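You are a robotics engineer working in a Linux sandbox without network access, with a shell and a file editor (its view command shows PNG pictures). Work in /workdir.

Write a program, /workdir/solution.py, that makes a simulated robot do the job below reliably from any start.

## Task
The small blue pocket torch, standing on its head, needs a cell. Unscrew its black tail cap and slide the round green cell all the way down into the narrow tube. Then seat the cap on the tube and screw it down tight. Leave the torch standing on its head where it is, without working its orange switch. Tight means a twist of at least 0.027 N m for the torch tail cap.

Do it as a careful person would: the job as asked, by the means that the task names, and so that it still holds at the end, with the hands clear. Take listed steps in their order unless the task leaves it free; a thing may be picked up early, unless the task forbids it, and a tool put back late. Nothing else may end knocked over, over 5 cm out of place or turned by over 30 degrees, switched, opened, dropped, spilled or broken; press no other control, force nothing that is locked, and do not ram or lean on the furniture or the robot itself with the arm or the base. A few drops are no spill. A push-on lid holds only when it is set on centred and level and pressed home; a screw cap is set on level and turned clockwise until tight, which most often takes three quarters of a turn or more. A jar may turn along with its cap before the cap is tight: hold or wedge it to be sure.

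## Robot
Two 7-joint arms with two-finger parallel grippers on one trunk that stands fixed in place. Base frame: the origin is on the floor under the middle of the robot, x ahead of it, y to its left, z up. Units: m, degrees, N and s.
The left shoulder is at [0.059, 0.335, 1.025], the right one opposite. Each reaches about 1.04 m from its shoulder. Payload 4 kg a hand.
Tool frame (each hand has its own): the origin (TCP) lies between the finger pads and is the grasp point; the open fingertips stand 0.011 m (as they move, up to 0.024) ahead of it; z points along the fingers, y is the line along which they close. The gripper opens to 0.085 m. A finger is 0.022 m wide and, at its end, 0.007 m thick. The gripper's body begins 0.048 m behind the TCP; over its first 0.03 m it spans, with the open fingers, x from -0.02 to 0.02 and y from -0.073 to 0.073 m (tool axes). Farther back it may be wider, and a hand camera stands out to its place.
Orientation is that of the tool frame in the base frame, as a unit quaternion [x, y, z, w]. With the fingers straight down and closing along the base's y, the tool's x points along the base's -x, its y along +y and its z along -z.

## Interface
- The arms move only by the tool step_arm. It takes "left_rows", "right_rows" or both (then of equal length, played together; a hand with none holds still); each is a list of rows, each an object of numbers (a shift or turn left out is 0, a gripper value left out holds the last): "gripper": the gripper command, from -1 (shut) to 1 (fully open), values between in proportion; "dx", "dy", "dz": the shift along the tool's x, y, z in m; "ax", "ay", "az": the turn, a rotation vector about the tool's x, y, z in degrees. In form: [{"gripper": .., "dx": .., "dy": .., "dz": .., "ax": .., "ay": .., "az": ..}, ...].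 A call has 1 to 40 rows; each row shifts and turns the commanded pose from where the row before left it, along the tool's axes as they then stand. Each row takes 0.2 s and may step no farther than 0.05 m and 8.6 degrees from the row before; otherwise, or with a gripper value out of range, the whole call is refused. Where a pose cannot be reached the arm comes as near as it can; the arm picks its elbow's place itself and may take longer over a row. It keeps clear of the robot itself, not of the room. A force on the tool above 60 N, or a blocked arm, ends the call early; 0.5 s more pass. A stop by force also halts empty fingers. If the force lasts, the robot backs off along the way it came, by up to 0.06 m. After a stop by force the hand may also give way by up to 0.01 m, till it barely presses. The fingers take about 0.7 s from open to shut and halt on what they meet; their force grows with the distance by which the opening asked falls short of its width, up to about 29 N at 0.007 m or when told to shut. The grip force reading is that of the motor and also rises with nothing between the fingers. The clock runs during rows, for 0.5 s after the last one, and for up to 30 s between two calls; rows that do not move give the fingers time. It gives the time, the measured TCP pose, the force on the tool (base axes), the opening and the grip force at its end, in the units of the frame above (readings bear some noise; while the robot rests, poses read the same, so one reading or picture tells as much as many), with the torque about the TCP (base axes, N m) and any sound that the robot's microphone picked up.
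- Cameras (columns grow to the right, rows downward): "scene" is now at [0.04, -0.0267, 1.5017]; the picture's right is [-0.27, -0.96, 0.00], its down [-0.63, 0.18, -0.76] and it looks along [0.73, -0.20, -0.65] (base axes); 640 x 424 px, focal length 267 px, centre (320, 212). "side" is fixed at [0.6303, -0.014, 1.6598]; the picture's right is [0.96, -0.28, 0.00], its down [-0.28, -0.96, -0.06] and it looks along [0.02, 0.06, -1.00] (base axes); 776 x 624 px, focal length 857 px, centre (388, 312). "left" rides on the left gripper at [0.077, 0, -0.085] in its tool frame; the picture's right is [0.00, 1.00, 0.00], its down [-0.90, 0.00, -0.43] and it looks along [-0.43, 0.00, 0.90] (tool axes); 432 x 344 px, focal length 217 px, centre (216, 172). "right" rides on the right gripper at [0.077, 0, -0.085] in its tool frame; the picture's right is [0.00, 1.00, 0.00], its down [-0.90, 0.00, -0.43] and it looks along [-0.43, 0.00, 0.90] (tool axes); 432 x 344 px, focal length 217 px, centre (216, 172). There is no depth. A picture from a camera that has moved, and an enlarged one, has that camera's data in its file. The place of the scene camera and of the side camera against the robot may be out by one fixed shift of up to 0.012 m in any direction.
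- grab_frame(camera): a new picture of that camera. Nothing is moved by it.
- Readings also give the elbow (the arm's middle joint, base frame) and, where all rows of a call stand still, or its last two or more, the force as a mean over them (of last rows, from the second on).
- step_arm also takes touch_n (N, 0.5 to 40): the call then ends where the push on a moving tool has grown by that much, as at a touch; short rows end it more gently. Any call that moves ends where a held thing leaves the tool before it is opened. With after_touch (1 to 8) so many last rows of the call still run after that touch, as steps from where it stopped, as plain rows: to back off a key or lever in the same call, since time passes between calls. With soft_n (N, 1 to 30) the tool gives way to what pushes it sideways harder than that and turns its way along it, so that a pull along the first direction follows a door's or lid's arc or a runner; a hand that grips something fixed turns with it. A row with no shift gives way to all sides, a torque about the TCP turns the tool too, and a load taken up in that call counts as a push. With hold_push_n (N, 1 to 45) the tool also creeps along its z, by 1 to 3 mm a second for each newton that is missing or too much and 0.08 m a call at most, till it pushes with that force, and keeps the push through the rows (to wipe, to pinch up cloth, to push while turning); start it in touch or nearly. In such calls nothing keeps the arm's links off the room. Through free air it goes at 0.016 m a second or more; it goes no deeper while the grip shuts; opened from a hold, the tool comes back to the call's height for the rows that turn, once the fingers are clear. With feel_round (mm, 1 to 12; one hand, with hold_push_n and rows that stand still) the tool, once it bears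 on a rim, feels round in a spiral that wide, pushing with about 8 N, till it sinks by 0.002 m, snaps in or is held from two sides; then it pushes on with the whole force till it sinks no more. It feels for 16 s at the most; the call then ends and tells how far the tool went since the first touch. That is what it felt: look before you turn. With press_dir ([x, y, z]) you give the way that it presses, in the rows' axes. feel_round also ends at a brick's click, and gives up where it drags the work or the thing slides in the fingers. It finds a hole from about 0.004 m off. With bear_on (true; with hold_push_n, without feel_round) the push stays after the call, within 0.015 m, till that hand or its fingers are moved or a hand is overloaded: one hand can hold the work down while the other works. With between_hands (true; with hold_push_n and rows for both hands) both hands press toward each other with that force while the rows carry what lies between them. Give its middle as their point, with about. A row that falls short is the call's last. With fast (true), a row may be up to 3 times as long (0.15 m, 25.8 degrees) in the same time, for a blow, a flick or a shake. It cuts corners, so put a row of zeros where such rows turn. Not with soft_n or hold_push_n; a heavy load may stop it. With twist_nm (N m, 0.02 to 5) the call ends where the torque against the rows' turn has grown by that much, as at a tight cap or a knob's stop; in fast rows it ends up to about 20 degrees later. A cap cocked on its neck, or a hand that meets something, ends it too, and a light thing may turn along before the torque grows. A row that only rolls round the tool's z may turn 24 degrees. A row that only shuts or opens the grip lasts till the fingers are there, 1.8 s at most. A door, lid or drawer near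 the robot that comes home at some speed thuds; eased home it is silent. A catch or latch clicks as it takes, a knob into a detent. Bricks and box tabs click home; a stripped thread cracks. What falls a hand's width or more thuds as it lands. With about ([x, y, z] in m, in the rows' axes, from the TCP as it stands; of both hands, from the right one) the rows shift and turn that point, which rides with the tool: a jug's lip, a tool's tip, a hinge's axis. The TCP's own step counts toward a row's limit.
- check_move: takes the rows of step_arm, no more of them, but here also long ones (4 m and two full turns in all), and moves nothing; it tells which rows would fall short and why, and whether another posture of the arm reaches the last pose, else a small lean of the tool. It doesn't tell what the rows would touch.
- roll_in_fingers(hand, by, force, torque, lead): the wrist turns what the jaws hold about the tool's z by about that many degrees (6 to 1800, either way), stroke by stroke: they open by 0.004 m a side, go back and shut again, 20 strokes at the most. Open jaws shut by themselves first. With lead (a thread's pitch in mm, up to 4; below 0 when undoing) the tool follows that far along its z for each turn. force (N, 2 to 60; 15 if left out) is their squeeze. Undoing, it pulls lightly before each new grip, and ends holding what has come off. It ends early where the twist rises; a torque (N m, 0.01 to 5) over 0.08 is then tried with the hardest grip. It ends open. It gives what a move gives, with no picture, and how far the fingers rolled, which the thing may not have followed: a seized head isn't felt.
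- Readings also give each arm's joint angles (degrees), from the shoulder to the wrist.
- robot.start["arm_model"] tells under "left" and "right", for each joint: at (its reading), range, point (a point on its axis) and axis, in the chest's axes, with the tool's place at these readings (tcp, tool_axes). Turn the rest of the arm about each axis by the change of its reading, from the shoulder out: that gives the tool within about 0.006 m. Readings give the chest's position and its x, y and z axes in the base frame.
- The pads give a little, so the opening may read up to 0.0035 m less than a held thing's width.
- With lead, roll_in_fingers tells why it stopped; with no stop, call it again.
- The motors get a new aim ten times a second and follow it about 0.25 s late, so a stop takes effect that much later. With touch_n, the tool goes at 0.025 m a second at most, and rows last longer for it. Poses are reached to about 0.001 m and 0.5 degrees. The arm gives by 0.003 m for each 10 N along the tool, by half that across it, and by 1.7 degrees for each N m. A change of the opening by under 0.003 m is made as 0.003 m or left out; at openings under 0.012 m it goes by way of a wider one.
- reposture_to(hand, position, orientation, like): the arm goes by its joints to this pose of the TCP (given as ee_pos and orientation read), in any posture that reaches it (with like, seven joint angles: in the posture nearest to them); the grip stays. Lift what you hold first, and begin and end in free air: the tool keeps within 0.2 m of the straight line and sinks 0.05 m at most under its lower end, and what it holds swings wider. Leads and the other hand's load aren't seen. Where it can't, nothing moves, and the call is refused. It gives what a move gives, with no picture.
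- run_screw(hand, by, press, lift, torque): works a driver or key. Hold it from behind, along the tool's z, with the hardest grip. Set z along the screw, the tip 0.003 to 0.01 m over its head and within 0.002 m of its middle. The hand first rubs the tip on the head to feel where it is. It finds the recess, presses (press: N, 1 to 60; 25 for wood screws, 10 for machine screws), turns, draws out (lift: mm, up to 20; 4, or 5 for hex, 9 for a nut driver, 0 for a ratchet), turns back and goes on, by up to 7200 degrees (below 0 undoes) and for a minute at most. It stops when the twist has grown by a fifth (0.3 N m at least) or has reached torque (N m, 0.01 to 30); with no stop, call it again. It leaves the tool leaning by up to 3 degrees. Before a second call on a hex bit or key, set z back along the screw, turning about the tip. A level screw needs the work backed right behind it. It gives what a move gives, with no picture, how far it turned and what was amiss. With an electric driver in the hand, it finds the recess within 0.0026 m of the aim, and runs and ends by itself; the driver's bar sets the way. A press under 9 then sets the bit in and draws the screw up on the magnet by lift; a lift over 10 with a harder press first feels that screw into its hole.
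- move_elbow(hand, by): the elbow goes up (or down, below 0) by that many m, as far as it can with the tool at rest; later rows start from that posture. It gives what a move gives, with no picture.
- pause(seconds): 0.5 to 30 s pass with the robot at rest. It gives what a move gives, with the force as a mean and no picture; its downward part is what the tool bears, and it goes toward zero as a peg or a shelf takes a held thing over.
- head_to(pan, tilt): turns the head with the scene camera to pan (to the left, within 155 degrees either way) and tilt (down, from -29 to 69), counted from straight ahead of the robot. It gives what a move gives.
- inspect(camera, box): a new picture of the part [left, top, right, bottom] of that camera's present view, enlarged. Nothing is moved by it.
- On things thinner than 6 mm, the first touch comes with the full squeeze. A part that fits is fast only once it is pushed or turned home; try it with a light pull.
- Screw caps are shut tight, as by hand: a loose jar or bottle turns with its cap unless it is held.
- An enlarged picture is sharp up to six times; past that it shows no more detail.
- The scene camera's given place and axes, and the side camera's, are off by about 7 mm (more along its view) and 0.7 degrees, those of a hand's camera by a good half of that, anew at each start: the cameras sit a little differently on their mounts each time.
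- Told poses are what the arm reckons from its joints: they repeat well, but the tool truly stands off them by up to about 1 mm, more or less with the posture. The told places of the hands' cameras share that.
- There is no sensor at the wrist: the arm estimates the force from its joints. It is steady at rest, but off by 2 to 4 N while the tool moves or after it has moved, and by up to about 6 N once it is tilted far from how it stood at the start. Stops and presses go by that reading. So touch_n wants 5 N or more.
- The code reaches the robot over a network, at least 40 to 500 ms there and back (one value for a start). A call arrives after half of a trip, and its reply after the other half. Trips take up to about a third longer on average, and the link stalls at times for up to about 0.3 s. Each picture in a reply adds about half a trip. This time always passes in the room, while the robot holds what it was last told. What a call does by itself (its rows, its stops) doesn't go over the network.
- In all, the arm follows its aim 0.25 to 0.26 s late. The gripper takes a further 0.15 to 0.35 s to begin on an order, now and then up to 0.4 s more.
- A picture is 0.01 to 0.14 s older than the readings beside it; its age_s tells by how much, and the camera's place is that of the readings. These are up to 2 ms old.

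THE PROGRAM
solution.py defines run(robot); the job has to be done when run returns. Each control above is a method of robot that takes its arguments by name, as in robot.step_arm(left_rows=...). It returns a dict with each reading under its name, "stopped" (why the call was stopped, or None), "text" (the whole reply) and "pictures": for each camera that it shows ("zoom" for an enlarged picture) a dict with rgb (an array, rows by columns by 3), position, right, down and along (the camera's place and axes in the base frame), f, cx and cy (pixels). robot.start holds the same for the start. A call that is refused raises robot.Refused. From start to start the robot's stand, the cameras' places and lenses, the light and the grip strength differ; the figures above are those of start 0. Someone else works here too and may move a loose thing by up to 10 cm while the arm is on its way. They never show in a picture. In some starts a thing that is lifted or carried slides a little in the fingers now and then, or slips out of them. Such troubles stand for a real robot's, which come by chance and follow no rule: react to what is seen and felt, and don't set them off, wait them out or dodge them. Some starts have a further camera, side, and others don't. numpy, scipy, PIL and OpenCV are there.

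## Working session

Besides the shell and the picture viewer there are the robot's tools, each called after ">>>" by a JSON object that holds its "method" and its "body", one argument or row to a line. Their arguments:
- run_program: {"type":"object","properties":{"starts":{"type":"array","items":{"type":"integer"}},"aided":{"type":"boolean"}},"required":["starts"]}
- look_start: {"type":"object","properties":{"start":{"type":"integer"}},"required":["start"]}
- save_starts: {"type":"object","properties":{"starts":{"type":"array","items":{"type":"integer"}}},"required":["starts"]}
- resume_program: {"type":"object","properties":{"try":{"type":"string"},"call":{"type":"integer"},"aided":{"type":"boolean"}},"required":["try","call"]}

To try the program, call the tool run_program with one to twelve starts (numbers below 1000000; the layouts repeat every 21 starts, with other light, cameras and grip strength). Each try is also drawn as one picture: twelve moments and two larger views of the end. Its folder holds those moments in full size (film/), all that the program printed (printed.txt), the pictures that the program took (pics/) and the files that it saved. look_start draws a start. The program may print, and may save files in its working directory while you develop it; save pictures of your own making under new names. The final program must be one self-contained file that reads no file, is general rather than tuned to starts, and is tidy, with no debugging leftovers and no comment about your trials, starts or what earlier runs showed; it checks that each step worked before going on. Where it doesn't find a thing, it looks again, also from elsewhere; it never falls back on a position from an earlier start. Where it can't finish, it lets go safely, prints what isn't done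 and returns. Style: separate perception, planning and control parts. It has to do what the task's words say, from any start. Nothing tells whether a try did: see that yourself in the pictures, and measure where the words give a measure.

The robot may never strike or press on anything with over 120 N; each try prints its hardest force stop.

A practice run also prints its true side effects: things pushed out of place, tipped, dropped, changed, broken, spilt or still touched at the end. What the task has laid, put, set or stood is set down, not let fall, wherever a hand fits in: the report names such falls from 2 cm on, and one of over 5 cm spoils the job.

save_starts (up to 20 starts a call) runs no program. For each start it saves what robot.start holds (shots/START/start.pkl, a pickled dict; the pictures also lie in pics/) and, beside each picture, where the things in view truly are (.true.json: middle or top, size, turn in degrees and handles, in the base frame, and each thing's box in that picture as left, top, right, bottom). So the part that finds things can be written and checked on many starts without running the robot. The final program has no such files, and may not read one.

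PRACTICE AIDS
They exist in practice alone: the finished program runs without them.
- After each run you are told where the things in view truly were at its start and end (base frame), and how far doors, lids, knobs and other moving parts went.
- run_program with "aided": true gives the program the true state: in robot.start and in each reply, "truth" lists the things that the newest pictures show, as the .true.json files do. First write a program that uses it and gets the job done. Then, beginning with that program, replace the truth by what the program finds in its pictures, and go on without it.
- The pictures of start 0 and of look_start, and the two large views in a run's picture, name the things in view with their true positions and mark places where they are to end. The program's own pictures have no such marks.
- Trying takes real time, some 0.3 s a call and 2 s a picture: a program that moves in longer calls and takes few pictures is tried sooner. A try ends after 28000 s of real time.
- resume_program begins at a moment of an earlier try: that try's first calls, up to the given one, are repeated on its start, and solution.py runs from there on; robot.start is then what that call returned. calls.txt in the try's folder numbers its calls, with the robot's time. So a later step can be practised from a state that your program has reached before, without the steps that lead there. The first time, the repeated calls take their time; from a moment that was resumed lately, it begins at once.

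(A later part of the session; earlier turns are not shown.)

```bash
cd /workdir && sed -n 420,830p solution.py
```

```text
    return best


def patches(view, kind, bench, near):
    """Middle and yaw of each patch on the bench with the part's colour and size, nearest first."""
    found = []
    for pixels in blobs(view, kind.tint, 0.004 * max(view.scale(near), 1000)):
        flat = view.on_level(pixels, bench + kind.radius)
        spot, _, yaw = cv2.minAreaRect((1000 * flat[:, :2]).astype(np.float32))
        middle = np.r_[np.array(spot) / 1000, bench + kind.radius]
        share = len(pixels) / view.scale(middle) ** 2 / (2 * kind.radius * kind.length)
        if 0.2 < share < 2.6 and distance(middle, near) < 0.35:
            found.append((middle, yaw))
    return sorted(found, key=lambda patch: distance(patch[0], near))


def find_loose(view, kind, bench, near, believed=None):
    """The likeliest place of the cap or the cell on the bench in an enlarged view, and its match."""
    guesses = [] if believed is None else [resting(kind, *believed, bench)]
    upright = [believed.axis] if believed and stands(believed.axis) else [UP, -UP]
    for middle, yaw in patches(view, kind, bench, near)[:2] or [(near, 0.0)]:
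        for axis in [heading(yaw + turn) for turn in (0, 90, 180, 270)] + upright:
            level = resting(kind, middle, axis, bench).centre[2] + kind.tinted * axis[2]
            spot = view.on_level(view.project(middle), level) - kind.tinted * axis
            guesses.append(resting(kind, spot, axis, bench))
    fits = [align([view], kind.edges, guess, ON_BENCH + turns(UP), 0.004) for guess in guesses]
    if kind is CELL:
        fits = [(place, match * (0.6 + 0.4 * shows_band(view, place))) for place, match in fits]
    place, match = max(fits, key=lambda fit: fit[1])
    if kind is CAP:
        return cap_sense(view, place, believed), match
    return place, match + 0.15 * stands(place.axis)    # standing, the cell's flanks mirror the bench


def find_held(views, kind, believed, tool):
    """The place of a part that may have slid or swivelled between the pads, and its match."""
    edges_of, widest = (cell_edges, 0.008) if kind is CELL else (cap_by_fingers_edges, 0.004)
    pads, hinge, fits = tool.position + tool.axes @ PAD_MIDDLE, tool.axes[:, 1], []
    for angle in (None, 0, 15, -15, 30, -30):
        turn = rotation(hinge, angle or 0)
        place = Place(pads + turn @ (believed.centre - pads), turn @ believed.axis)
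        for reach in (widest, 0.002):
            place, match = align(views, edges_of, place, ANYWHERE + turns(hinge) * (angle is not None), reach)
        fits.append((place, match))
    return max(fits, key=lambda fit: fit[1] - min(0.05, 0.008 * angle_between(fit[0].axis, believed.axis)))


def shows_band(view, cell):
    """Whether the black band by the cell's plus pole is where it should be, from 0 to 1."""
    band = Place(cell.centre - (CELL_LENGTH - CELL_BAND) / 2 * cell.axis, cell.axis)
    return ramp(ring_share(view, black, band, CELL_RADIUS), 0.1, 0.45)


def cap_sense(view, cap, believed):
    """Tell the cap's closed end from its open one, which its outline doesn't."""
    sight = unit(view.origin - cap.centre)
    toward = cap.axis * np.sign(sight @ cap.axis)
    if sight @ toward > 0.6:
        return Place(cap.centre, -toward if hollow_look(view, cap) > HOLLOW else toward)
    if believed is not None and abs(believed.axis @ cap.axis) > 0.7:
        return Place(cap.centre, cap.axis * np.sign(believed.axis @ cap.axis))
    return Place(cap.centre, cap.axis * (-1 if cap.axis @ heading(PICK_YAW) > 0 else 1))


def hollow_look(view, cap):
    """How much fine detail shows in the end of the cap that faces the camera: the open end has a spring."""
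    toward = cap.axis * np.sign((view.origin - cap.centre) @ cap.axis)
    across, steps = spokes(toward, 4), np.linspace(-0.0065, 0.0065, 53)
    grid = steps[:, None, None] * across[0] + steps[:, None] * across[1]
    shade = view.colours_at(cap.centre + toward * CAP_HEIGHT / 2 + grid).mean(axis=-1)
    return float(np.std(shade - cv2.GaussianBlur(shade, (0, 0), 3)))


def ring_share(view, tint, ring, radius):
    """How much of the near side of a ring has a colour."""
    out = spokes(ring.axis, 36)
    out = out[np.argsort(out @ (ring.centre - view.origin))[:12]]
    return float(np.mean(tint(view.colours_at(ring.centre + radius * out))))


def cell_lean(view, mouth):
    """How far the top of the cell leans from the middle of the bore."""
    top = Place(mouth + (CELL_PROUD - 0.0005) * UP, UP)
    seen, match = align([view], cell_top_edges, top, ON_BENCH, 0.0025)
    lean = (seen.centre - top.centre) * (match > 0.3)
    return unit(lean) * min(np.linalg.norm(lean), BORE_RADIUS - CELL_RADIUS)


def flute_wave(view, top):
    """The ripple of the rim of the cap's top; its phase goes once round for each flute that passes."""
    place = Place(top, UP)
    for freedom, reach in ((ON_BENCH, 0.004), (ANYWHERE, 0.0015)):
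        place, _ = align([view], cap_top_edges, place, freedom, reach)
    rim = cap_top_edges(place, view.origin)[0]
    _, offsets, worth = find_edge(view, rim, 0.0006)
    ripple = offsets - np.mean([np.roll(offsets, k) for k in range(-4, 5)], axis=0)
    waves = (rim.outward[:, 0] + 1j * rim.outward[:, 1]) ** CAP_FLUTES
    return np.mean(worth * np.clip(ripple / (0.0002 * view.scale(top)), -1, 1) * waves)


def switch_area(view, switch):
    """How much of the orange switch shows beside the pads, in square millimetres."""
    return 1e6 * float(orange(view.rgb).sum()) / view.scale(switch) ** 2


def seen_bare(view, points):
    """Which points of the bench a view shows to be bare."""
    pixels = view.project(points)
    kernel = np.ones((int(0.01 * view.scale(points.mean(axis=0))) | 1,) * 2, np.uint8)
    low, high = (spread(view.rgb.min(axis=2), kernel) for spread in (cv2.erode, cv2.dilate))
    taken = (low < 0.6) | ((low < 0.75) & (high - low > 0.22))
    columns, rows = np.clip(pixels, 0, view.size - 1).astype(int).T
    return view.inside(pixels) & ~taken[rows, columns]


def bench_clutter(views, middle, known):
    """Points of the bench round the work that no view shows bare, apart from the known things."""
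    steps = np.arange(-0.3, 0.301, 0.01)
    grid = middle + np.array([[x, y, 0.0] for x, y in product(steps, steps)])
    apart, _ = cKDTree(views[0].project(known)).query(views[0].project(grid))
    bare = np.any([seen_bare(view, grid) for view in views], axis=0)
    return grid[(apart > 0.022 * views[0].scale(middle)) & ~bare]


# ---------------------------------------------------------------------------------------------
# Planning: tool poses, clearances, routes and grips
# ---------------------------------------------------------------------------------------------

PICK_YAW = 75.0     # the right hand takes a lying part best when it points this way along it
HOVER = 0.035       # the height over a grip from which the hand takes its last look
LIFT = 0.01         # how far a part is raised off the bench before it is carried
FINGERTIPS = np.array([0.0, 0.0, 0.02])

# A way to hold a part: the tool's frame and angles, the pads' gap before and after, the part in the tool.
Grip = namedtuple("Grip", "frame yaw pitch opening width held cost")
# The tool's possible yaws, its skew to the part, and how far short of the part's middle the pads close.
Manner = namedtuple("Manner", "yaws skew back width cost")
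# Turns of the cap: the right hand swings about the torch between two yaws.
Stroke = namedtuple("Stroke", "pitch low high")


def tool_axes(yaw, pitch):
    """Pads closing level, fingers leaning toward the yaw; at a positive pitch the camera is on top."""
    sine, cosine = np.sin(np.radians(pitch)), np.cos(np.radians(pitch))
    x, z = cosine * heading(yaw) + sine * UP, sine * heading(yaw) - cosine * UP
    return np.column_stack([x, np.cross(z, x), z])


def leaning_axes(yaw, bearing, lean):
    """A tool that points down at a yaw, then leans its fingers toward a bearing."""
    return rotation(np.cross(heading(bearing), UP), lean) @ tool_axes(yaw, 0)


def easy_yaw(side):
    """The yaw in the middle of a wrist's range; side is 1 for the left arm and -1 for the right."""
    return -30.0 * side


def attitude(axes, side):
    """The tool's yaw and the bearing of its lean, both from the easy yaw, and how far it leans."""
    z = axes[:, 2]
    yaws = np.array([yaw_of(swing(z, -UP) @ axes[:, 0]), yaw_of(z)])
    return np.r_[wrapped(yaws - easy_yaw(side)), angle_between(z, -UP)]


def resting_angles(axes, held, side):
    """The yaw and pitch nearest to the tool's own at which the part in it would lie or stand level."""
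    yaw, bearing, lean = attitude(axes, side) + [easy_yaw(side), easy_yaw(side), 0]
    pitch = lean if abs(wrapped(yaw - bearing)) < 90 else -lean
    if abs(held.axis[1]) < 0.5:
        pitch += (np.degrees(np.arctan2(held.axis[0], -held.axis[2])) - pitch + 45) % 90 - 45
    return yaw, pitch


def glide(start, goal, side, pivot=FINGERTIPS, step=0.04, turn=8.0):
    """Frames from one to another in which a point of the tool runs straight and the wrist unwinds."""
    first, last = attitude(start.axes, side), attitude(goal.axes, side)
    if first[2] < 1.5:
        first[1] = last[1]
    elif last[2] < 1.5:
        last[1] = first[1]
    ends = [frame.position + frame.axes @ pivot for frame in (start, goal)]

    def at(share):
        yaw, bearing, lean = first + share * (last - first) + [easy_yaw(side), easy_yaw(side), 0]
        axes = leaning_axes(yaw, bearing, lean)
        return Frame(ends[0] + share * (ends[1] - ends[0]) - axes @ pivot, axes)

    probes = [start] + [at(share) for share in np.linspace(0.125, 1, 8)]
    count = max(max(distance(a.position, b.position) / step,
                    np.degrees(Rotation.from_matrix(a.axes.T @ b.axes).magnitude()) / turn)
                for a, b in zip(probes, probes[1:]))
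    count = max(1, int(np.ceil(8 * count)))
    return [at(k / count) for k in range(1, count)] + [goal]


def fingertip(opening):
    return 0.024 - FINGER_LINK + np.sqrt(FINGER_LINK ** 2 - (opening / 2 - 0.0056) ** 2)


def hand_boxes(opening):
    """The hand and wrist as boxes in the tool frame, each by its lowest and highest corner."""
    tip, gap = fingertip(opening), opening / 2
    knuckles = 0.056 + 0.4 * gap
    boxes = [((-0.020, -knuckles, -0.078), (0.020, knuckles, -0.048)),
             ((-0.040, -0.040, -0.300), (0.040, 0.040, -0.078)),
             ((0.040, -0.014, -0.105), (0.085, 0.014, -0.078)),
             ((-0.066, -0.020, -0.135), (-0.040, 0.020, -0.090)),
             ((0.040, -0.047, -0.180), (0.080, 0.047, -0.135))]
    for half, inner, outer, back, front in ((PAD_HALF_WIDTH, 0.0, 0.008, 0.014, 0.0),
                                            (PAD_HALF_WIDTH, 0.0, 0.015, 0.040, 0.014),
                                            (0.0135, 0.0, 0.033, 0.075, 0.040),
                                            (0.0195, 0.002, 0.013, 0.075, 0.042)):
        boxes += [((-half, gap + inner, tip - back), (half, gap + outer, tip - front)),
                  ((-half, -gap - outer, tip - back), (half, -gap - inner, tip - front))]
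    return np.array(boxes)


def hand_points(frame, opening):
    points = []
    for low, high in hand_boxes(opening):
        spacing = 0.008 if np.prod(high - low) < 2e-5 else 0.018
        points += product(*(np.linspace(a, b, int((b - a) / spacing) + 2) for a, b in zip(low, high)))
    return frame.position + np.array(points) @ frame.axes.T


def hand_gap(frame, opening, points):
    boxes, local = hand_boxes(opening), (points - frame.position) @ frame.axes
    outside = np.maximum(np.maximum(boxes[:, :1] - local, local - boxes[:, 1:]), 0)
    return np.sqrt(np.min(np.sum(outside ** 2, axis=-1), initial=1.0))


def hand_bottom(frame, opening):
    return frame.position[2] + (hand_boxes(opening) * frame.axes[2]).min(axis=1).sum(axis=1).min()


def pinch(point, yaw, pitch, width, floor):
    """The tool frame whose pads close on a point and reach down to the height of the floor."""
    sine, cosine = abs(np.sin(np.radians(pitch))), np.cos(np.radians(pitch))
    across = min((point[2] - floor) / (sine + cosine), PAD_HALF_WIDTH)
    depth = (point[2] - floor - across * sine) / cosine
    pad = np.array([np.sign(pitch) * (across - PAD_HALF_WIDTH), 0.0, fingertip(width) - depth])
    axes = tool_axes(yaw, pitch)
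    return Frame(point - axes @ pad, axes)


def cap_pinch(cap_bottom, yaw, pitch):
    return pinch(cap_bottom + 0.013 * UP, yaw, pitch, 2 * CAP_RADIUS, cap_bottom[2] + 0.002)


def carrying(held, centre, axes):
    """The tool frame that puts the middle of a held part at a point."""
    return Frame(centre - axes @ held.centre, axes)


def approach_opening(width):
    return width + 0.018


def manners(kind, place):
    """Where the pads may go on a part at rest; closing on a lying cell askew, they turn it square."""
    across = 2 * kind.radius
    if stands(place.axis):
        return [Manner(range(-180, 180, 15), 0, back, across, 100 * back) for back in (0, 0.004, 0.007)]
    along = yaw_of(-place.axis)
    skews, backs = ((0,), (0, 0.004, 0.008)) if kind is CAP else ((0, 28, -28), (0, 0.018))
    return [Manner((along + 90, along - 90), 0, 0, kind.length, 0.2)] + [
        Manner((along, along + 180), skew, back, across, 20 * back + abs(skew) / 15)
        for skew, back in product(skews, backs)]


def stretch(spot):
    """How far a spot lies beyond those where the right hand can come at a part from any side."""
    return max(0.0, distance(spot[:2], SHOULDER[:2] * [1, -1]) - 0.69)


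def effort(kind, place):
    """A rough measure of the handling that a part at rest needs before it can go to the torch."""
    if kind is CAP and place.axis[2] > 0.5:
        return 0.0
    if stands(place.axis):
        turning = 5.0 if place.axis[2] < 0 else 2.0
    else:
        turning = (kind is CAP) + max(0.0, abs(wrapped(yaw_of(-place.axis) - PICK_YAW)) - 15) / 60
    return turning + min(30 * stretch(place.centre), 1.5)


class Workspace:
    """What one hand can reach, and what it has to keep clear of."""

    def __init__(self, side, bench, obstacles, clutter, failed):
        self.side, self.bench, self.obstacles, self.clutter = side, bench, obstacles, clutter
        self.tree, self.failed = cKDTree(obstacles), failed

    def reaches(self, frame):
        wrist = frame.position - HAND_LENGTH * frame.axes[:, 2]
        if not 0.33 < distance(wrist, SHOULDER * [1, self.side, 1]) < ARM_LENGTH:
            return False
        yaw, bearing, lean = attitude(frame.axes, self.side)
        return abs(yaw) < 171 and (abs(bearing) < 100 or lean < 20)

    def room(self, frame, opening, load=None):
        """The gap to the nearest obstacle and the height over the bench, of the hand and its load."""
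        gap, bottom = hand_gap(frame, opening, self.obstacles), hand_bottom(frame, opening)
        if load is not None:
            points = frame.position + load @ frame.axes.T
            gap, bottom = min(gap, self.tree.query(points)[0].min()), min(bottom, points[:, 2].min())
        return np.array([gap, bottom - self.bench])

    def allows(self, frame, opening, gap=0.004):
        return self.reaches(frame) and np.all(self.room(frame, opening) > [gap, 0.0002])

    def allows_descent(self, frame, opening, gap=0.004):
        return all(self.allows(shifted(frame, h * UP), opening, gap) for h in (0, HOVER / 2, HOVER))

    def route(self, start, goal, opening, load=None):
        """Waypoints to a goal with as little lifting as keeps everything clear, or None."""
        ends = np.minimum(self.room(start, opening, load), self.room(goal, opening, load))
        needed = np.minimum(0.75 * ends - 1e-4, [0.010, 0.02 if load is None else 0.005])
        pivot = FINGERTIPS if load is None else load.mean(axis=0)
        lifts = (0.0, 0.015, 0.04, 0.08, 0.13, 0.2)
        for rise, fall in sorted(product(lifts, lifts), key=sum):
            stops = [shifted(start, rise * UP)] * (rise > 0) + [shifted(goal, fall * UP)] * (fall > 0)
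            stops = [start] + stops + [goal]
            frames = (frame for a, b in zip(stops, stops[1:])
                      for frame in glide(a, b, self.side, pivot, 0.015, 10.0))
            if all(self.reaches(f) and np.all(self.room(f, opening, load) > needed) for f in frames):
                return stops[1:]
        return None

    def tour(self, frames, opening, load):
        """Waypoints from the first of some frames through all the others, or None."""
        legs = [self.route(a, b, opening, load) for a, b in zip(frames, frames[1:])]
        return sum(legs, []) if all(legs) else None

    def viewpoints(self, target, span, roll):
        """Frames from which the camera sees a point: from above, or slantwise with the wrist rolled."""
        choices = product(range(-60, 61, 15), (0, 8, -8, 16, 24), (0, 0.05))
        for turn, more, farther in sorted(choices, key=lambda c: abs(c[0]) + 3 * abs(c[1]) + 900 * c[2]):
            bearing = 1.5 * easy_yaw(self.side) + turn
            axes = leaning_axes(bearing - self.side * roll, bearing, 28 + more)
            frame = Frame(target - axes @ ((span + farther) * CAMERA_AXES[:, 2] + CAMERA_PLACE), axes)
            if self.allows(frame, FULL_OPENING, 0.015) and self.room(frame, FULL_OPENING)[1] > 0.04:
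                yield frame

    def barrel_grips(self, mouth):
        """Nearly level grips on the barrel, between the cap and the switch."""
        for yaw in (-76, -68, -84, -60, -50):
            axes = tool_axes(yaw, 86)
            frame = Frame(mouth - 0.015 * UP - 0.012 * axes[:, 2], axes)
            if self.allows(frame, 0.06) and self.allows(shifted(frame, -0.07 * axes[:, 2]), FULL_OPENING):
                yield frame

    def strokes(self, mouth):
        """Wide swings about the cap, the most upright first."""
        for span, pitch in product((75, 55, 35), (30, 38, 46, 54)):
            for low in sorted(range(-30, 96 - span, 10), key=abs):
                frames = [cap_pinch(mouth, yaw, pitch) for yaw in np.linspace(low, low + span, 5)]
                if all(self.allows_descent(frame, 0.036, 0.002) for frame in frames):
                    yield Stroke(pitch, low, low + span)

    def free_spots(self, kind, mouth):
        """A few bare places on the right hand's side of the torch: the nearest, and some in easy reach."""
        crowd, ranked = [cKDTree(points[:, :2]) for points in (self.clutter, self.obstacles)], []
        for span, yaw in product((0.07, 0.095, 0.12, 0.15, 0.18, 0.21), range(-180, 1, 10)):
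            spot = mouth + span * heading(yaw)
            bare, clear = (tree.query(spot[:2])[0] - max(kind.length / 2, kind.radius) for tree in crowd)
            if bare > 0.02 and clear > (0.035 if kind is CAP else 0.05):
                ranked.append((span - 0.6 * min(bare, 0.08) - 0.3 * min(clear, 0.07)
                               + 0.0002 * abs(yaw + 105), spot))
        spots = [spot for _, spot in sorted(ranked, key=lambda entry: entry[0])]
        return spots[:2] + sorted(spots[2:], key=stretch)[:4]

    def drawbacks(self, frame, opening):
        """One for a grip among clutter, and one for every two times that much the same grip has failed."""
        failures = sum(distance(frame.position, past.position) < 0.012
                       and distance(frame.axes, past.axes).max() < 0.2 for past in self.failed)
        return int(hand_gap(frame, opening, self.clutter + 0.012 * UP) < 0.008) + failures // 2

    def grips(self, kind, place):
        """The ways to take a part off the bench, the plainest first."""
        found = []
        for manner, pitch in product(manners(kind, place), (0, 30, 42, 55, -35, -55)):
            options, opening = [], approach_opening(manner.width) + 0.0004 * abs(manner.skew)
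            point, floor = place.centre, self.bench + 0.001
            if stands(place.axis):
                point = place.centre + (kind.length / 2 - 0.003) * UP
                floor = point[2] - 0.011
            for yaw in np.array(manner.yaws) + manner.skew:
                bearing = yaw + 180 * (pitch < 0)
                frame = pinch(point - manner.back * heading(bearing), yaw, pitch, manner.width, floor)
                if self.allows_descent(frame, opening):
                    cost = (manner.cost + 10 * self.drawbacks(frame, opening) + 0.3 * (pitch < 0)
                            + abs(pitch) / 200 + abs(wrapped(bearing + self.side * PICK_YAW)) / 400)
                    held = to_tool(frame, Place(place.centre, rotation(UP, manner.skew) @ place.axis))
                    options.append(Grip(frame, yaw, pitch, opening, manner.width, held, cost))
            found += sorted(options, key=lambda grip: grip.cost)[:6:2 if stands(place.axis) else 1]
        return sorted(found, key=lambda grip: grip.cost)

    def delivers(self, kind, held, width, axes, mouth, short=0.0):
        """The frame with these axes that holds a part upright at its depth in or on the tube, or None."""
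        lower_end = mouth + (short + (THREAD_PITCH if kind is CAP else -0.028)) * UP
        frame = carrying(held, lower_end + kind.length / 2 * UP, axes)
        fits = (angle_between(axes[:, 2], -UP) < 60 and (axes @ held.axis)[2] > 0.99
                and hand_bottom(frame, width) > mouth[2] + 0.001)
        return frame if fits and self.allows_descent(frame, width + 0.012, 0.002) else None

    def deliveries(self, kind, grip, mouth):
        """The frames in which a grip can deliver its part, the best first.

        The fingers hide the cap from the left hand's camera unless they point toward it.
```

```bash
cd /workdir && sed -n 830,1230p solution.py
```

```text
        The fingers hide the cap from the left hand's camera unless they point toward it.
        """
        bearings = (75, 90, 60) if kind is CAP else (15, 30, 0, 45, -15, 60, -30, 75, 90)
        pitches = (grip.pitch,) if kind is CAP else (grip.pitch, grip.pitch - 90)
        for pitch, bearing in product(pitches, bearings):
            axes = tool_axes(bearing + 180 * (pitch < 0), pitch)
            frame = self.delivers(kind, grip.held, grip.width, axes, mouth)
            if frame:
                yield frame

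    def placings(self, kind, grips, spots):
        """Ways to set a part down in a handier place or posture, as (grip, frame), the best first."""
        ranked = []
        for grip, tumble, yaw in product(grips, (0, -90, 90), range(-180, 180, 15)):
            pitch = grip.pitch + tumble
            askance = abs(wrapped(yaw + 180 * (pitch < 0) - easy_yaw(self.side)))
            if abs(pitch) > 61 or (abs(pitch) > 20 and askance > 80):
                continue
            axes = tool_axes(yaw, pitch)
            for rank, spot in enumerate(spots):
                place = resting(kind, spot, axes @ grip.held.axis, self.bench)
                cost = (effort(kind, place) + grip.cost + abs(wrapped(yaw - grip.yaw)) / 600
                        + 0.2 * bool(tumble) + 0.05 * rank)
                ranked.append((cost, grip, carrying(grip.held, place.centre, axes)))
        for _, grip, frame in sorted(ranked, key=lambda entry: entry[0]):
            if self.allows_descent(frame, approach_opening(grip.width)):
                yield grip, frame


# ---------------------------------------------------------------------------------------------
# Control: the robot's arms and cameras
# ---------------------------------------------------------------------------------------------

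class Setback(Exception):
    """A step didn't work out, and can be tried anew after a fresh look."""


class NoWay(Setback):
    """No plan was found; nothing has moved."""


class Link:
    """The robot, with its latest readings."""

    def __init__(self, robot):
        self.robot, self.latest = robot, robot.start

    def call(self, control, **arguments):
        self.latest = getattr(self.robot, control)(**arguments)
        return self.latest["stopped"]

    def picture(self, camera, pixel=None, half_height=None):
        """A camera's whole picture, or the part round a pixel enlarged."""
        if pixel is None:
            return self.robot.grab_frame(camera=camera)["pictures"][camera]
        size = np.array(np.shape(self.robot.start["pictures"][camera]["rgb"])[1::-1])
        half = size / 2 * np.clip(2 * half_height / size[1], 1 / 6, 1)
        middle = np.clip(pixel, half, size - half)
        box = [int(round(edge)) for edge in (*(middle - half), *(middle + half))]
        return self.robot.inspect(camera=camera, box=box)["pictures"]["zoom"]


class Arm:
    """One arm: where it has been sent, what it carries, and its camera."""

    def __init__(self, link, name, lost_at):
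        self.link, self.name, self.side, self.lost_at = link, name, 1 if name == "left" else -1, lost_at
        self.mount, self.mount_match = Frame(CAMERA_PLACE, CAMERA_AXES), 0.0
        self.offset = np.zeros(3)    # from the arm's own reckoning to the place both arms agree on
        self.bias = np.zeros(3)      # from its position readings to the place its pictures tell
        self.frame, self.opening = self.measured(), self.reading("width")
        self.kind = self.held = None
        self.home = {"position": list(self.reading("ee_pos")), "like": list(self.reading("joint angles")),
                     "orientation": list(self.reading("orientation"))}

    def reading(self, key):
        return self.link.latest[f"{self.name}_{key}"]

    def measured(self):
        return Frame(self.reading("ee_pos") + self.bias + self.offset,
                     Rotation.from_quat(self.reading("orientation")).as_matrix())

    def correct(self, shift):
        """Take the hand to be so far from where it was reckoned to be."""
        self.offset, self.frame = self.offset + shift, shifted(self.frame, shift)

    def load(self):
        """Points on the carried part, in the tool frame."""
        return self.kind and cylinder_points(self.held, self.kind.length, self.kind.radius)

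    def calibrate(self):
        """Find the camera on its mount, unless that is well known; the fingers must be wide open."""
        if self.mount_match < 0.75:
            mount, match = camera_mount(self.link.picture(self.name, np.array([216, 220]), 90))
            if match > max(self.mount_match, 0.4):
                self.mount, self.mount_match = mount, match

    def look(self, target=None, radius=0.035):
        """A view from the hand's camera: all of it, or enlarged round a point."""
        pixel = half_height = None
        if target is not None:
            lens = self.link.robot.start["pictures"][self.name]
            local = ((target - self.frame.position) @ self.frame.axes - self.mount.position) @ self.mount.axes
            scale = lens["f"] / max(local[2], 0.03)
            pixel, half_height = [lens["cx"], lens["cy"]] + scale * local[:2], scale * radius
        picture = self.link.picture(self.name, pixel, half_height)
        told = np.column_stack([picture["right"], picture["down"], picture["along"]])
        axes = Rotation.from_matrix(told @ CAMERA_AXES.T).as_matrix()
        position = picture["position"] - axes @ CAMERA_PLACE
        self.bias, self.frame = position - self.reading("ee_pos"), Frame(position + self.offset, axes)
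        return View(picture, self.frame.position + axes @ self.mount.position, axes @ self.mount.axes)

    def register(self, view, edges_of, place):
        """Correct the arm's reckoning and its view, so that a thing shows just where it is known to be."""
        seen, match = align([view], edges_of, place, slides(*view.axes.T[:2]), 0.004)
        if match > 0.25:
            view.origin = view.origin + place.centre - seen.centre
            self.correct(place.centre - seen.centre)
        return view

    def path(self, stops, step=0.04, turn=8.0, pivot=None):
        if pivot is None:
            pivot = self.held.centre if self.kind else FINGERTIPS
        return [frame for a, b in zip([self.frame] + stops, stops)
                for frame in glide(a, b, self.side, pivot, step, turn)]

    def rows(self, frames):
        rows = []
        for a, b in zip([self.frame] + frames, frames):
            turn = np.degrees(Rotation.from_matrix(a.axes.T @ b.axes).as_rotvec())
            values = np.r_[(b.position - a.position) @ a.axes, turn]
            rows.append(dict(zip(("dx", "dy", "dz", "ax", "ay", "az"), values.tolist())))
        return rows

    def can_pass(self, stops):
        """Ask the robot whether the arm can go through these frames."""
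        frames = self.path(stops, 0.1, 25.0)
        frames = frames[::-1][::int(np.ceil(len(frames) / 40))][::-1]
        try:
            reply = self.link.robot.check_move(**{f"{self.name}_rows": self.rows(frames)})
        except self.link.robot.Refused:
            return False
        return "fall short" not in reply["text"]

    def send(self, rows, **stops):
        stopped = self.link.call("step_arm", **{f"{self.name}_rows": rows}, **stops)
        if stopped:
            self.frame = self.measured()
        if self.kind:
            self.lost_at[self.kind] = from_tool(self.frame, self.held).centre
        if self.kind and ("left the tool" in (stopped or "") or self.reading("width") < 0.007):
            name, self.kind = self.kind.name, None
            raise Setback(f"the {name} slipped out of the fingers")
        if stopped and not (stops and "as much as was asked" in stopped):
            raise Setback(f"the {self.name} arm {stopped}")
        return bool(stopped)

    def move(self, stops, opening=None, step=0.04, settle=1, pivot=None):
        """Go through some frames, and make sure of having arrived."""
        frames = self.path(stops, step, pivot=pivot)
        frames += frames[-1:] * settle
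        for begin in range(0, len(frames), 20):
            batch = frames[begin:begin + 20]
            rows, self.frame = self.rows(batch), batch[-1]
            if opening is not None:
                rows[0]["gripper"], self.opening = 2 * opening / FULL_OPENING - 1, opening
            self.send(rows)
            actual = self.measured()
            if (distance(actual.position, self.frame.position) > 0.008
                    or Rotation.from_matrix(actual.axes.T @ self.frame.axes).magnitude() > np.radians(3.5)):
                self.frame = actual
                raise Setback(f"the {self.name} arm fell short")
            self.keep_elbow_over(SHOULDER[2] - 0.06)

    def feel_to(self, goal, force=6.0):
        """Creep toward a frame till something is touched; gives the distance that is left."""
        for _ in range(2):
            rows = self.rows(self.path([goal], 0.004))
            self.frame = goal
            if not self.send(rows, touch_n=force) or distance(self.frame.position, goal.position) < 0.003:
                break
        return distance(self.frame.position, goal.position)

    def open(self, opening):
        self.kind, self.opening = None, opening
        self.send([{"gripper": 2 * opening / FULL_OPENING - 1}])

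    def close_on(self, width, what, lightly=False):
        self.send([{"gripper": 2 * (width - 0.002) / FULL_OPENING - 1 if lightly else -1}])
        self.opening = self.reading("width")
        if abs(self.opening - width) > (0.0012 if lightly else 0.0035):
            self.open(min(approach_opening(width), FULL_OPENING))
            raise Setback(f"the {self.name} hand didn't get hold of the {what}")

    def twisted(self):
        """Whether the upper arm or the forearm has wound round so far that it may hamper the hand."""
        joints = self.reading("joint angles")
        return abs(joints[2]) > 115 or abs(joints[4]) > 90

    def go_home(self):
        """Return by the joints to the first posture; the hand must be in free air."""
        self.link.call("reposture_to", hand=self.name, **self.home)
        self.frame = self.measured()

    def keep_elbow_over(self, height):
        sag = height - self.reading("elbow")[2]
        if sag > 0:
            self.link.call("move_elbow", hand=self.name, by=float(sag + 0.08))


# ---------------------------------------------------------------------------------------------
# Control: the job, step by step
# ---------------------------------------------------------------------------------------------

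def first(candidates, test, what, limit=8):
    """The first of some plans that passes a test."""
    for candidate in islice(candidates, limit):
        if candidate and test(candidate):
            return candidate
    raise NoWay(f"no way was found to {what}")


class Job:
    """What is known of the torch and the parts, and the steps that work on them."""

    def __init__(self, robot):
        self.link = Link(robot)
        self.mouth = self.stroke = None
        self.clutter = np.zeros((0, 3))
        self.loose = {}           # where the parts on the bench were last seen
        self.lost_at = {}         # where to begin looking for the others
        self.failed = []          # the frames of grips that came to nothing
        self.left, self.right = (Arm(self.link, name, self.lost_at) for name in ("left", "right"))
        self.steadied = False     # the left hand holds the barrel
        self.capped = True
        self.undone = 0.0         # how far the cap is reckoned to be turned from tight

    @property
    def bench(self):
        return self.mouth[2] - MOUTH_HEIGHT

    # ----- getting about

    def workspace(self, arm, without=()):
        other = self.left if arm is self.right else self.right
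        points = [hand_points(other.frame, other.opening)]
        if "torch" not in without:
            points.append(torch_points(self.mouth, CAP_HEIGHT if self.capped else CELL_PROUD))
        points += [cylinder_points(place, kind.length, kind.radius)
                   for kind, place in self.loose.items() if kind not in without]
        return Workspace(arm.side, self.bench, np.vstack(points), self.clutter, self.failed)

    def route(self, arm, goal, opening=None):
        return self.workspace(arm).route(arm.frame, goal, max(arm.opening, opening or 0), arm.load())

    def travel(self, arm, goal, opening=None):
        stops = self.route(arm, goal, opening)
        if stops is None:
            raise NoWay(f"the {arm.name} hand found no clear way")
        arm.move(stops, opening, step=0.025 if arm.kind else 0.04)

    def untwist(self, arm):
        """If an arm with a free hand is wound up, lift it and give it back its first posture."""
        if arm.twisted():
            with suppress(Setback):
                arm.move([shifted(arm.frame, max(self.mouth[2] + 0.17 - arm.frame.position[2], 0) * UP)])
            if arm.frame.position[2] > self.mouth[2] + 0.1:
                arm.go_home()

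    def go_to_one(self, arm, goals, what, opening=FULL_OPENING):
        """Go to the first of some frames that the arm has a clear way to."""
        self.untwist(arm)
        routes = (self.route(arm, goal, opening) for goal in goals)
        arm.move(first(routes, arm.can_pass, what), opening)
        arm.keep_elbow_over(SHOULDER[2] + 0.03)

    def view_from(self, arm, target, span, roll):
        self.go_to_one(arm, self.workspace(arm).viewpoints(target, span, roll), "get a view")
        arm.calibrate()

    def stand_back(self, arm):
        """Take an empty hand up and away to its own side of the torch."""
        spots = (self.mouth + [x, y * arm.side, 0.16] for x, y in ((-0.1, 0.25), (-0.17, 0.3), (-0.2, 0.2)))
        axes = tool_axes(2 * easy_yaw(arm.side), 40)
        self.go_to_one(arm, (Frame(spot, axes) for spot in spots), "stand back")

    # ----- the torch

    def torch_edges(self):
        return capped_torch_edges if self.capped and self.undone < 90 else open_torch_edges

    def search_torch(self):
        """Look round with the head, then with the hands, until the torch is seen."""
        for pan, tilt in ((0, 45), (35, 45), (-35, 45), (0, 65), (0, 25)):
            self.link.call("head_to", pan=pan, tilt=tilt)
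            view = View(self.link.picture("scene", np.array([320, 212]), 80))
            mouth = find_torch(view, self.torch_edges(), self.mouth)
            if mouth is not None:
                return mouth
        for arm in (self.left, self.right):
            mouth = find_torch(arm.look(), self.torch_edges(), self.mouth)
            if mouth is not None:
                return mouth
        for arm in (self.left, self.right):
            arm.move([shifted(arm.frame, [-0.03, 0.06 * arm.side, 0.05])])
        raise Setback("the torch wasn't found")

    def see_torch(self, arm):
        """Measure the torch from where a hand is; gives how far it is from where it was believed."""
        mouth = find_torch(arm.look(self.mouth - 0.03 * UP, 0.06), self.torch_edges(), self.mouth)
        if mouth is None:
            mouth = find_torch(arm.look(), self.torch_edges(), self.mouth)
        if mouth is None:
            if self.steadied:
                self.release_torch()
            else:
                self.mouth = self.search_torch()
            raise Setback("the torch wasn't where it had been")
        moved, self.mouth = distance(mouth, self.mouth), mouth
        return moved

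    def survey(self):
        """Find the torch, the cell and the bare parts of the bench."""
        for arm in (self.left, self.right):
            arm.calibrate()
        self.mouth = self.search_torch()
        for _ in range(3):
            self.view_from(self.right, self.mouth - 0.03 * UP, 0.25, 90)
            if self.see_torch(self.right) < 0.03:
                break
        middle, views = self.mouth + [-0.04, -0.06, -MOUTH_HEIGHT], [self.right.look()]
        self.lost_at[CELL], known = middle, [torch_points(self.mouth, CAP_HEIGHT)]
        for target in (middle + [0.0, -0.11, 0.0], middle):
            self.view_from(self.right, target, 0.36, 0)
            views.insert(0, self.right.look())
        if self.pick_out(self.right, CELL, views[0]):
            known.append(cylinder_points(self.loose[CELL], CELL_LENGTH, CELL_RADIUS))
        self.clutter = bench_clutter(views, middle, np.vstack(known))

    def steady_torch(self):
        """Take the barrel in the left hand, with a closer look at each stage of the approach."""
        if self.steadied:
            return
        left, right = self.left, self.right
        if distance(right.frame.position, self.mouth) < 0.15:
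            self.stand_back(right)
        for back, opening, slack in ((0.07, FULL_OPENING, 0.03), (0.03, 0.07, 0.006), (0.0, 0.06, 0.003)):
            grips = self.workspace(left, ["torch"]).barrel_grips(self.mouth)
            frames = (shifted(grip, -back * grip.axes[:, 2]) for grip in grips)
            if back > 0.05:
                self.go_to_one(left, frames, "reach the torch")
                left.calibrate()
            else:
                left.move([min(frames, key=lambda frame: distance(frame.axes, left.frame.axes).sum())],
                          opening, step=0.02)
            if self.see_torch(left) > slack:
                raise Setback("the torch had moved")
        left.close_on(2 * BARREL_RADIUS, "torch")
        self.steadied = True
        self.see_torch(left)

    def release_torch(self):
        self.steadied = False
        self.left.open(0.06)
        self.left.move([shifted(self.left.frame, -0.07 * self.left.frame.axes[:, 2])], step=0.02)

    def tube_state(self):
        """What the left hand's camera sees at the mouth: "empty", "loaded" or "covered"."""
        view = self.left.look(self.mouth + 0.004 * UP, 0.022)
        place, match = align([view], mouth_edges, Place(self.mouth, UP), ANYWHERE, 0.002)
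        proud, above = (ring_share(view, green, Place(place.centre + height * UP, UP), CELL_RADIUS)
                        for height in (CELL_PROUD / 4, CELL_PROUD + 0.004))
        if match < 0.25 or above > 0.2 or distance(place.centre, self.mouth) > 0.004:
            return "covered"
        self.left.register(view, mouth_edges, Place(self.mouth, UP))
        return "loaded" if proud > 0.3 else "empty"

    # ----- loose parts

    def in_clutter(self, point):
        return np.any(distance(self.clutter[:, :2], point[:2]) < 0.01)

    def pick_out(self, arm, kind, view):
        """Enlarge the likely patches of a view, until one turns out to be the part."""
        middles = [middle for middle, _ in patches(view, kind, self.bench, self.lost_at[kind])]
        return any(self.study(arm, kind, middle) for middle in sorted(middles, key=self.in_clutter)[:3])

    def study(self, arm, kind, near):
        """Measure a part on the bench; a mere glimpse of it is noted as the place to look next."""
        believed = self.loose.pop(kind, None)
        place, match = find_loose(arm.look(near, 0.04), kind, self.bench, near, believed)
        if match > kind.sure - 0.1 * bool(believed):
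            self.loose[kind] = place
        if kind in self.loose or (match > 0.35 and not self.in_clutter(place.centre)):
            self.lost_at[kind] = place.centre
        return kind in self.loose

    def search(self, kind):
        """Look for a part from above and from the sides, then with the other hand out of the way."""
        views = [(self.right, False, roll) for roll in (0, 70)]
        views += product((self.right, self.left), [True], (0, -70, 70))
```

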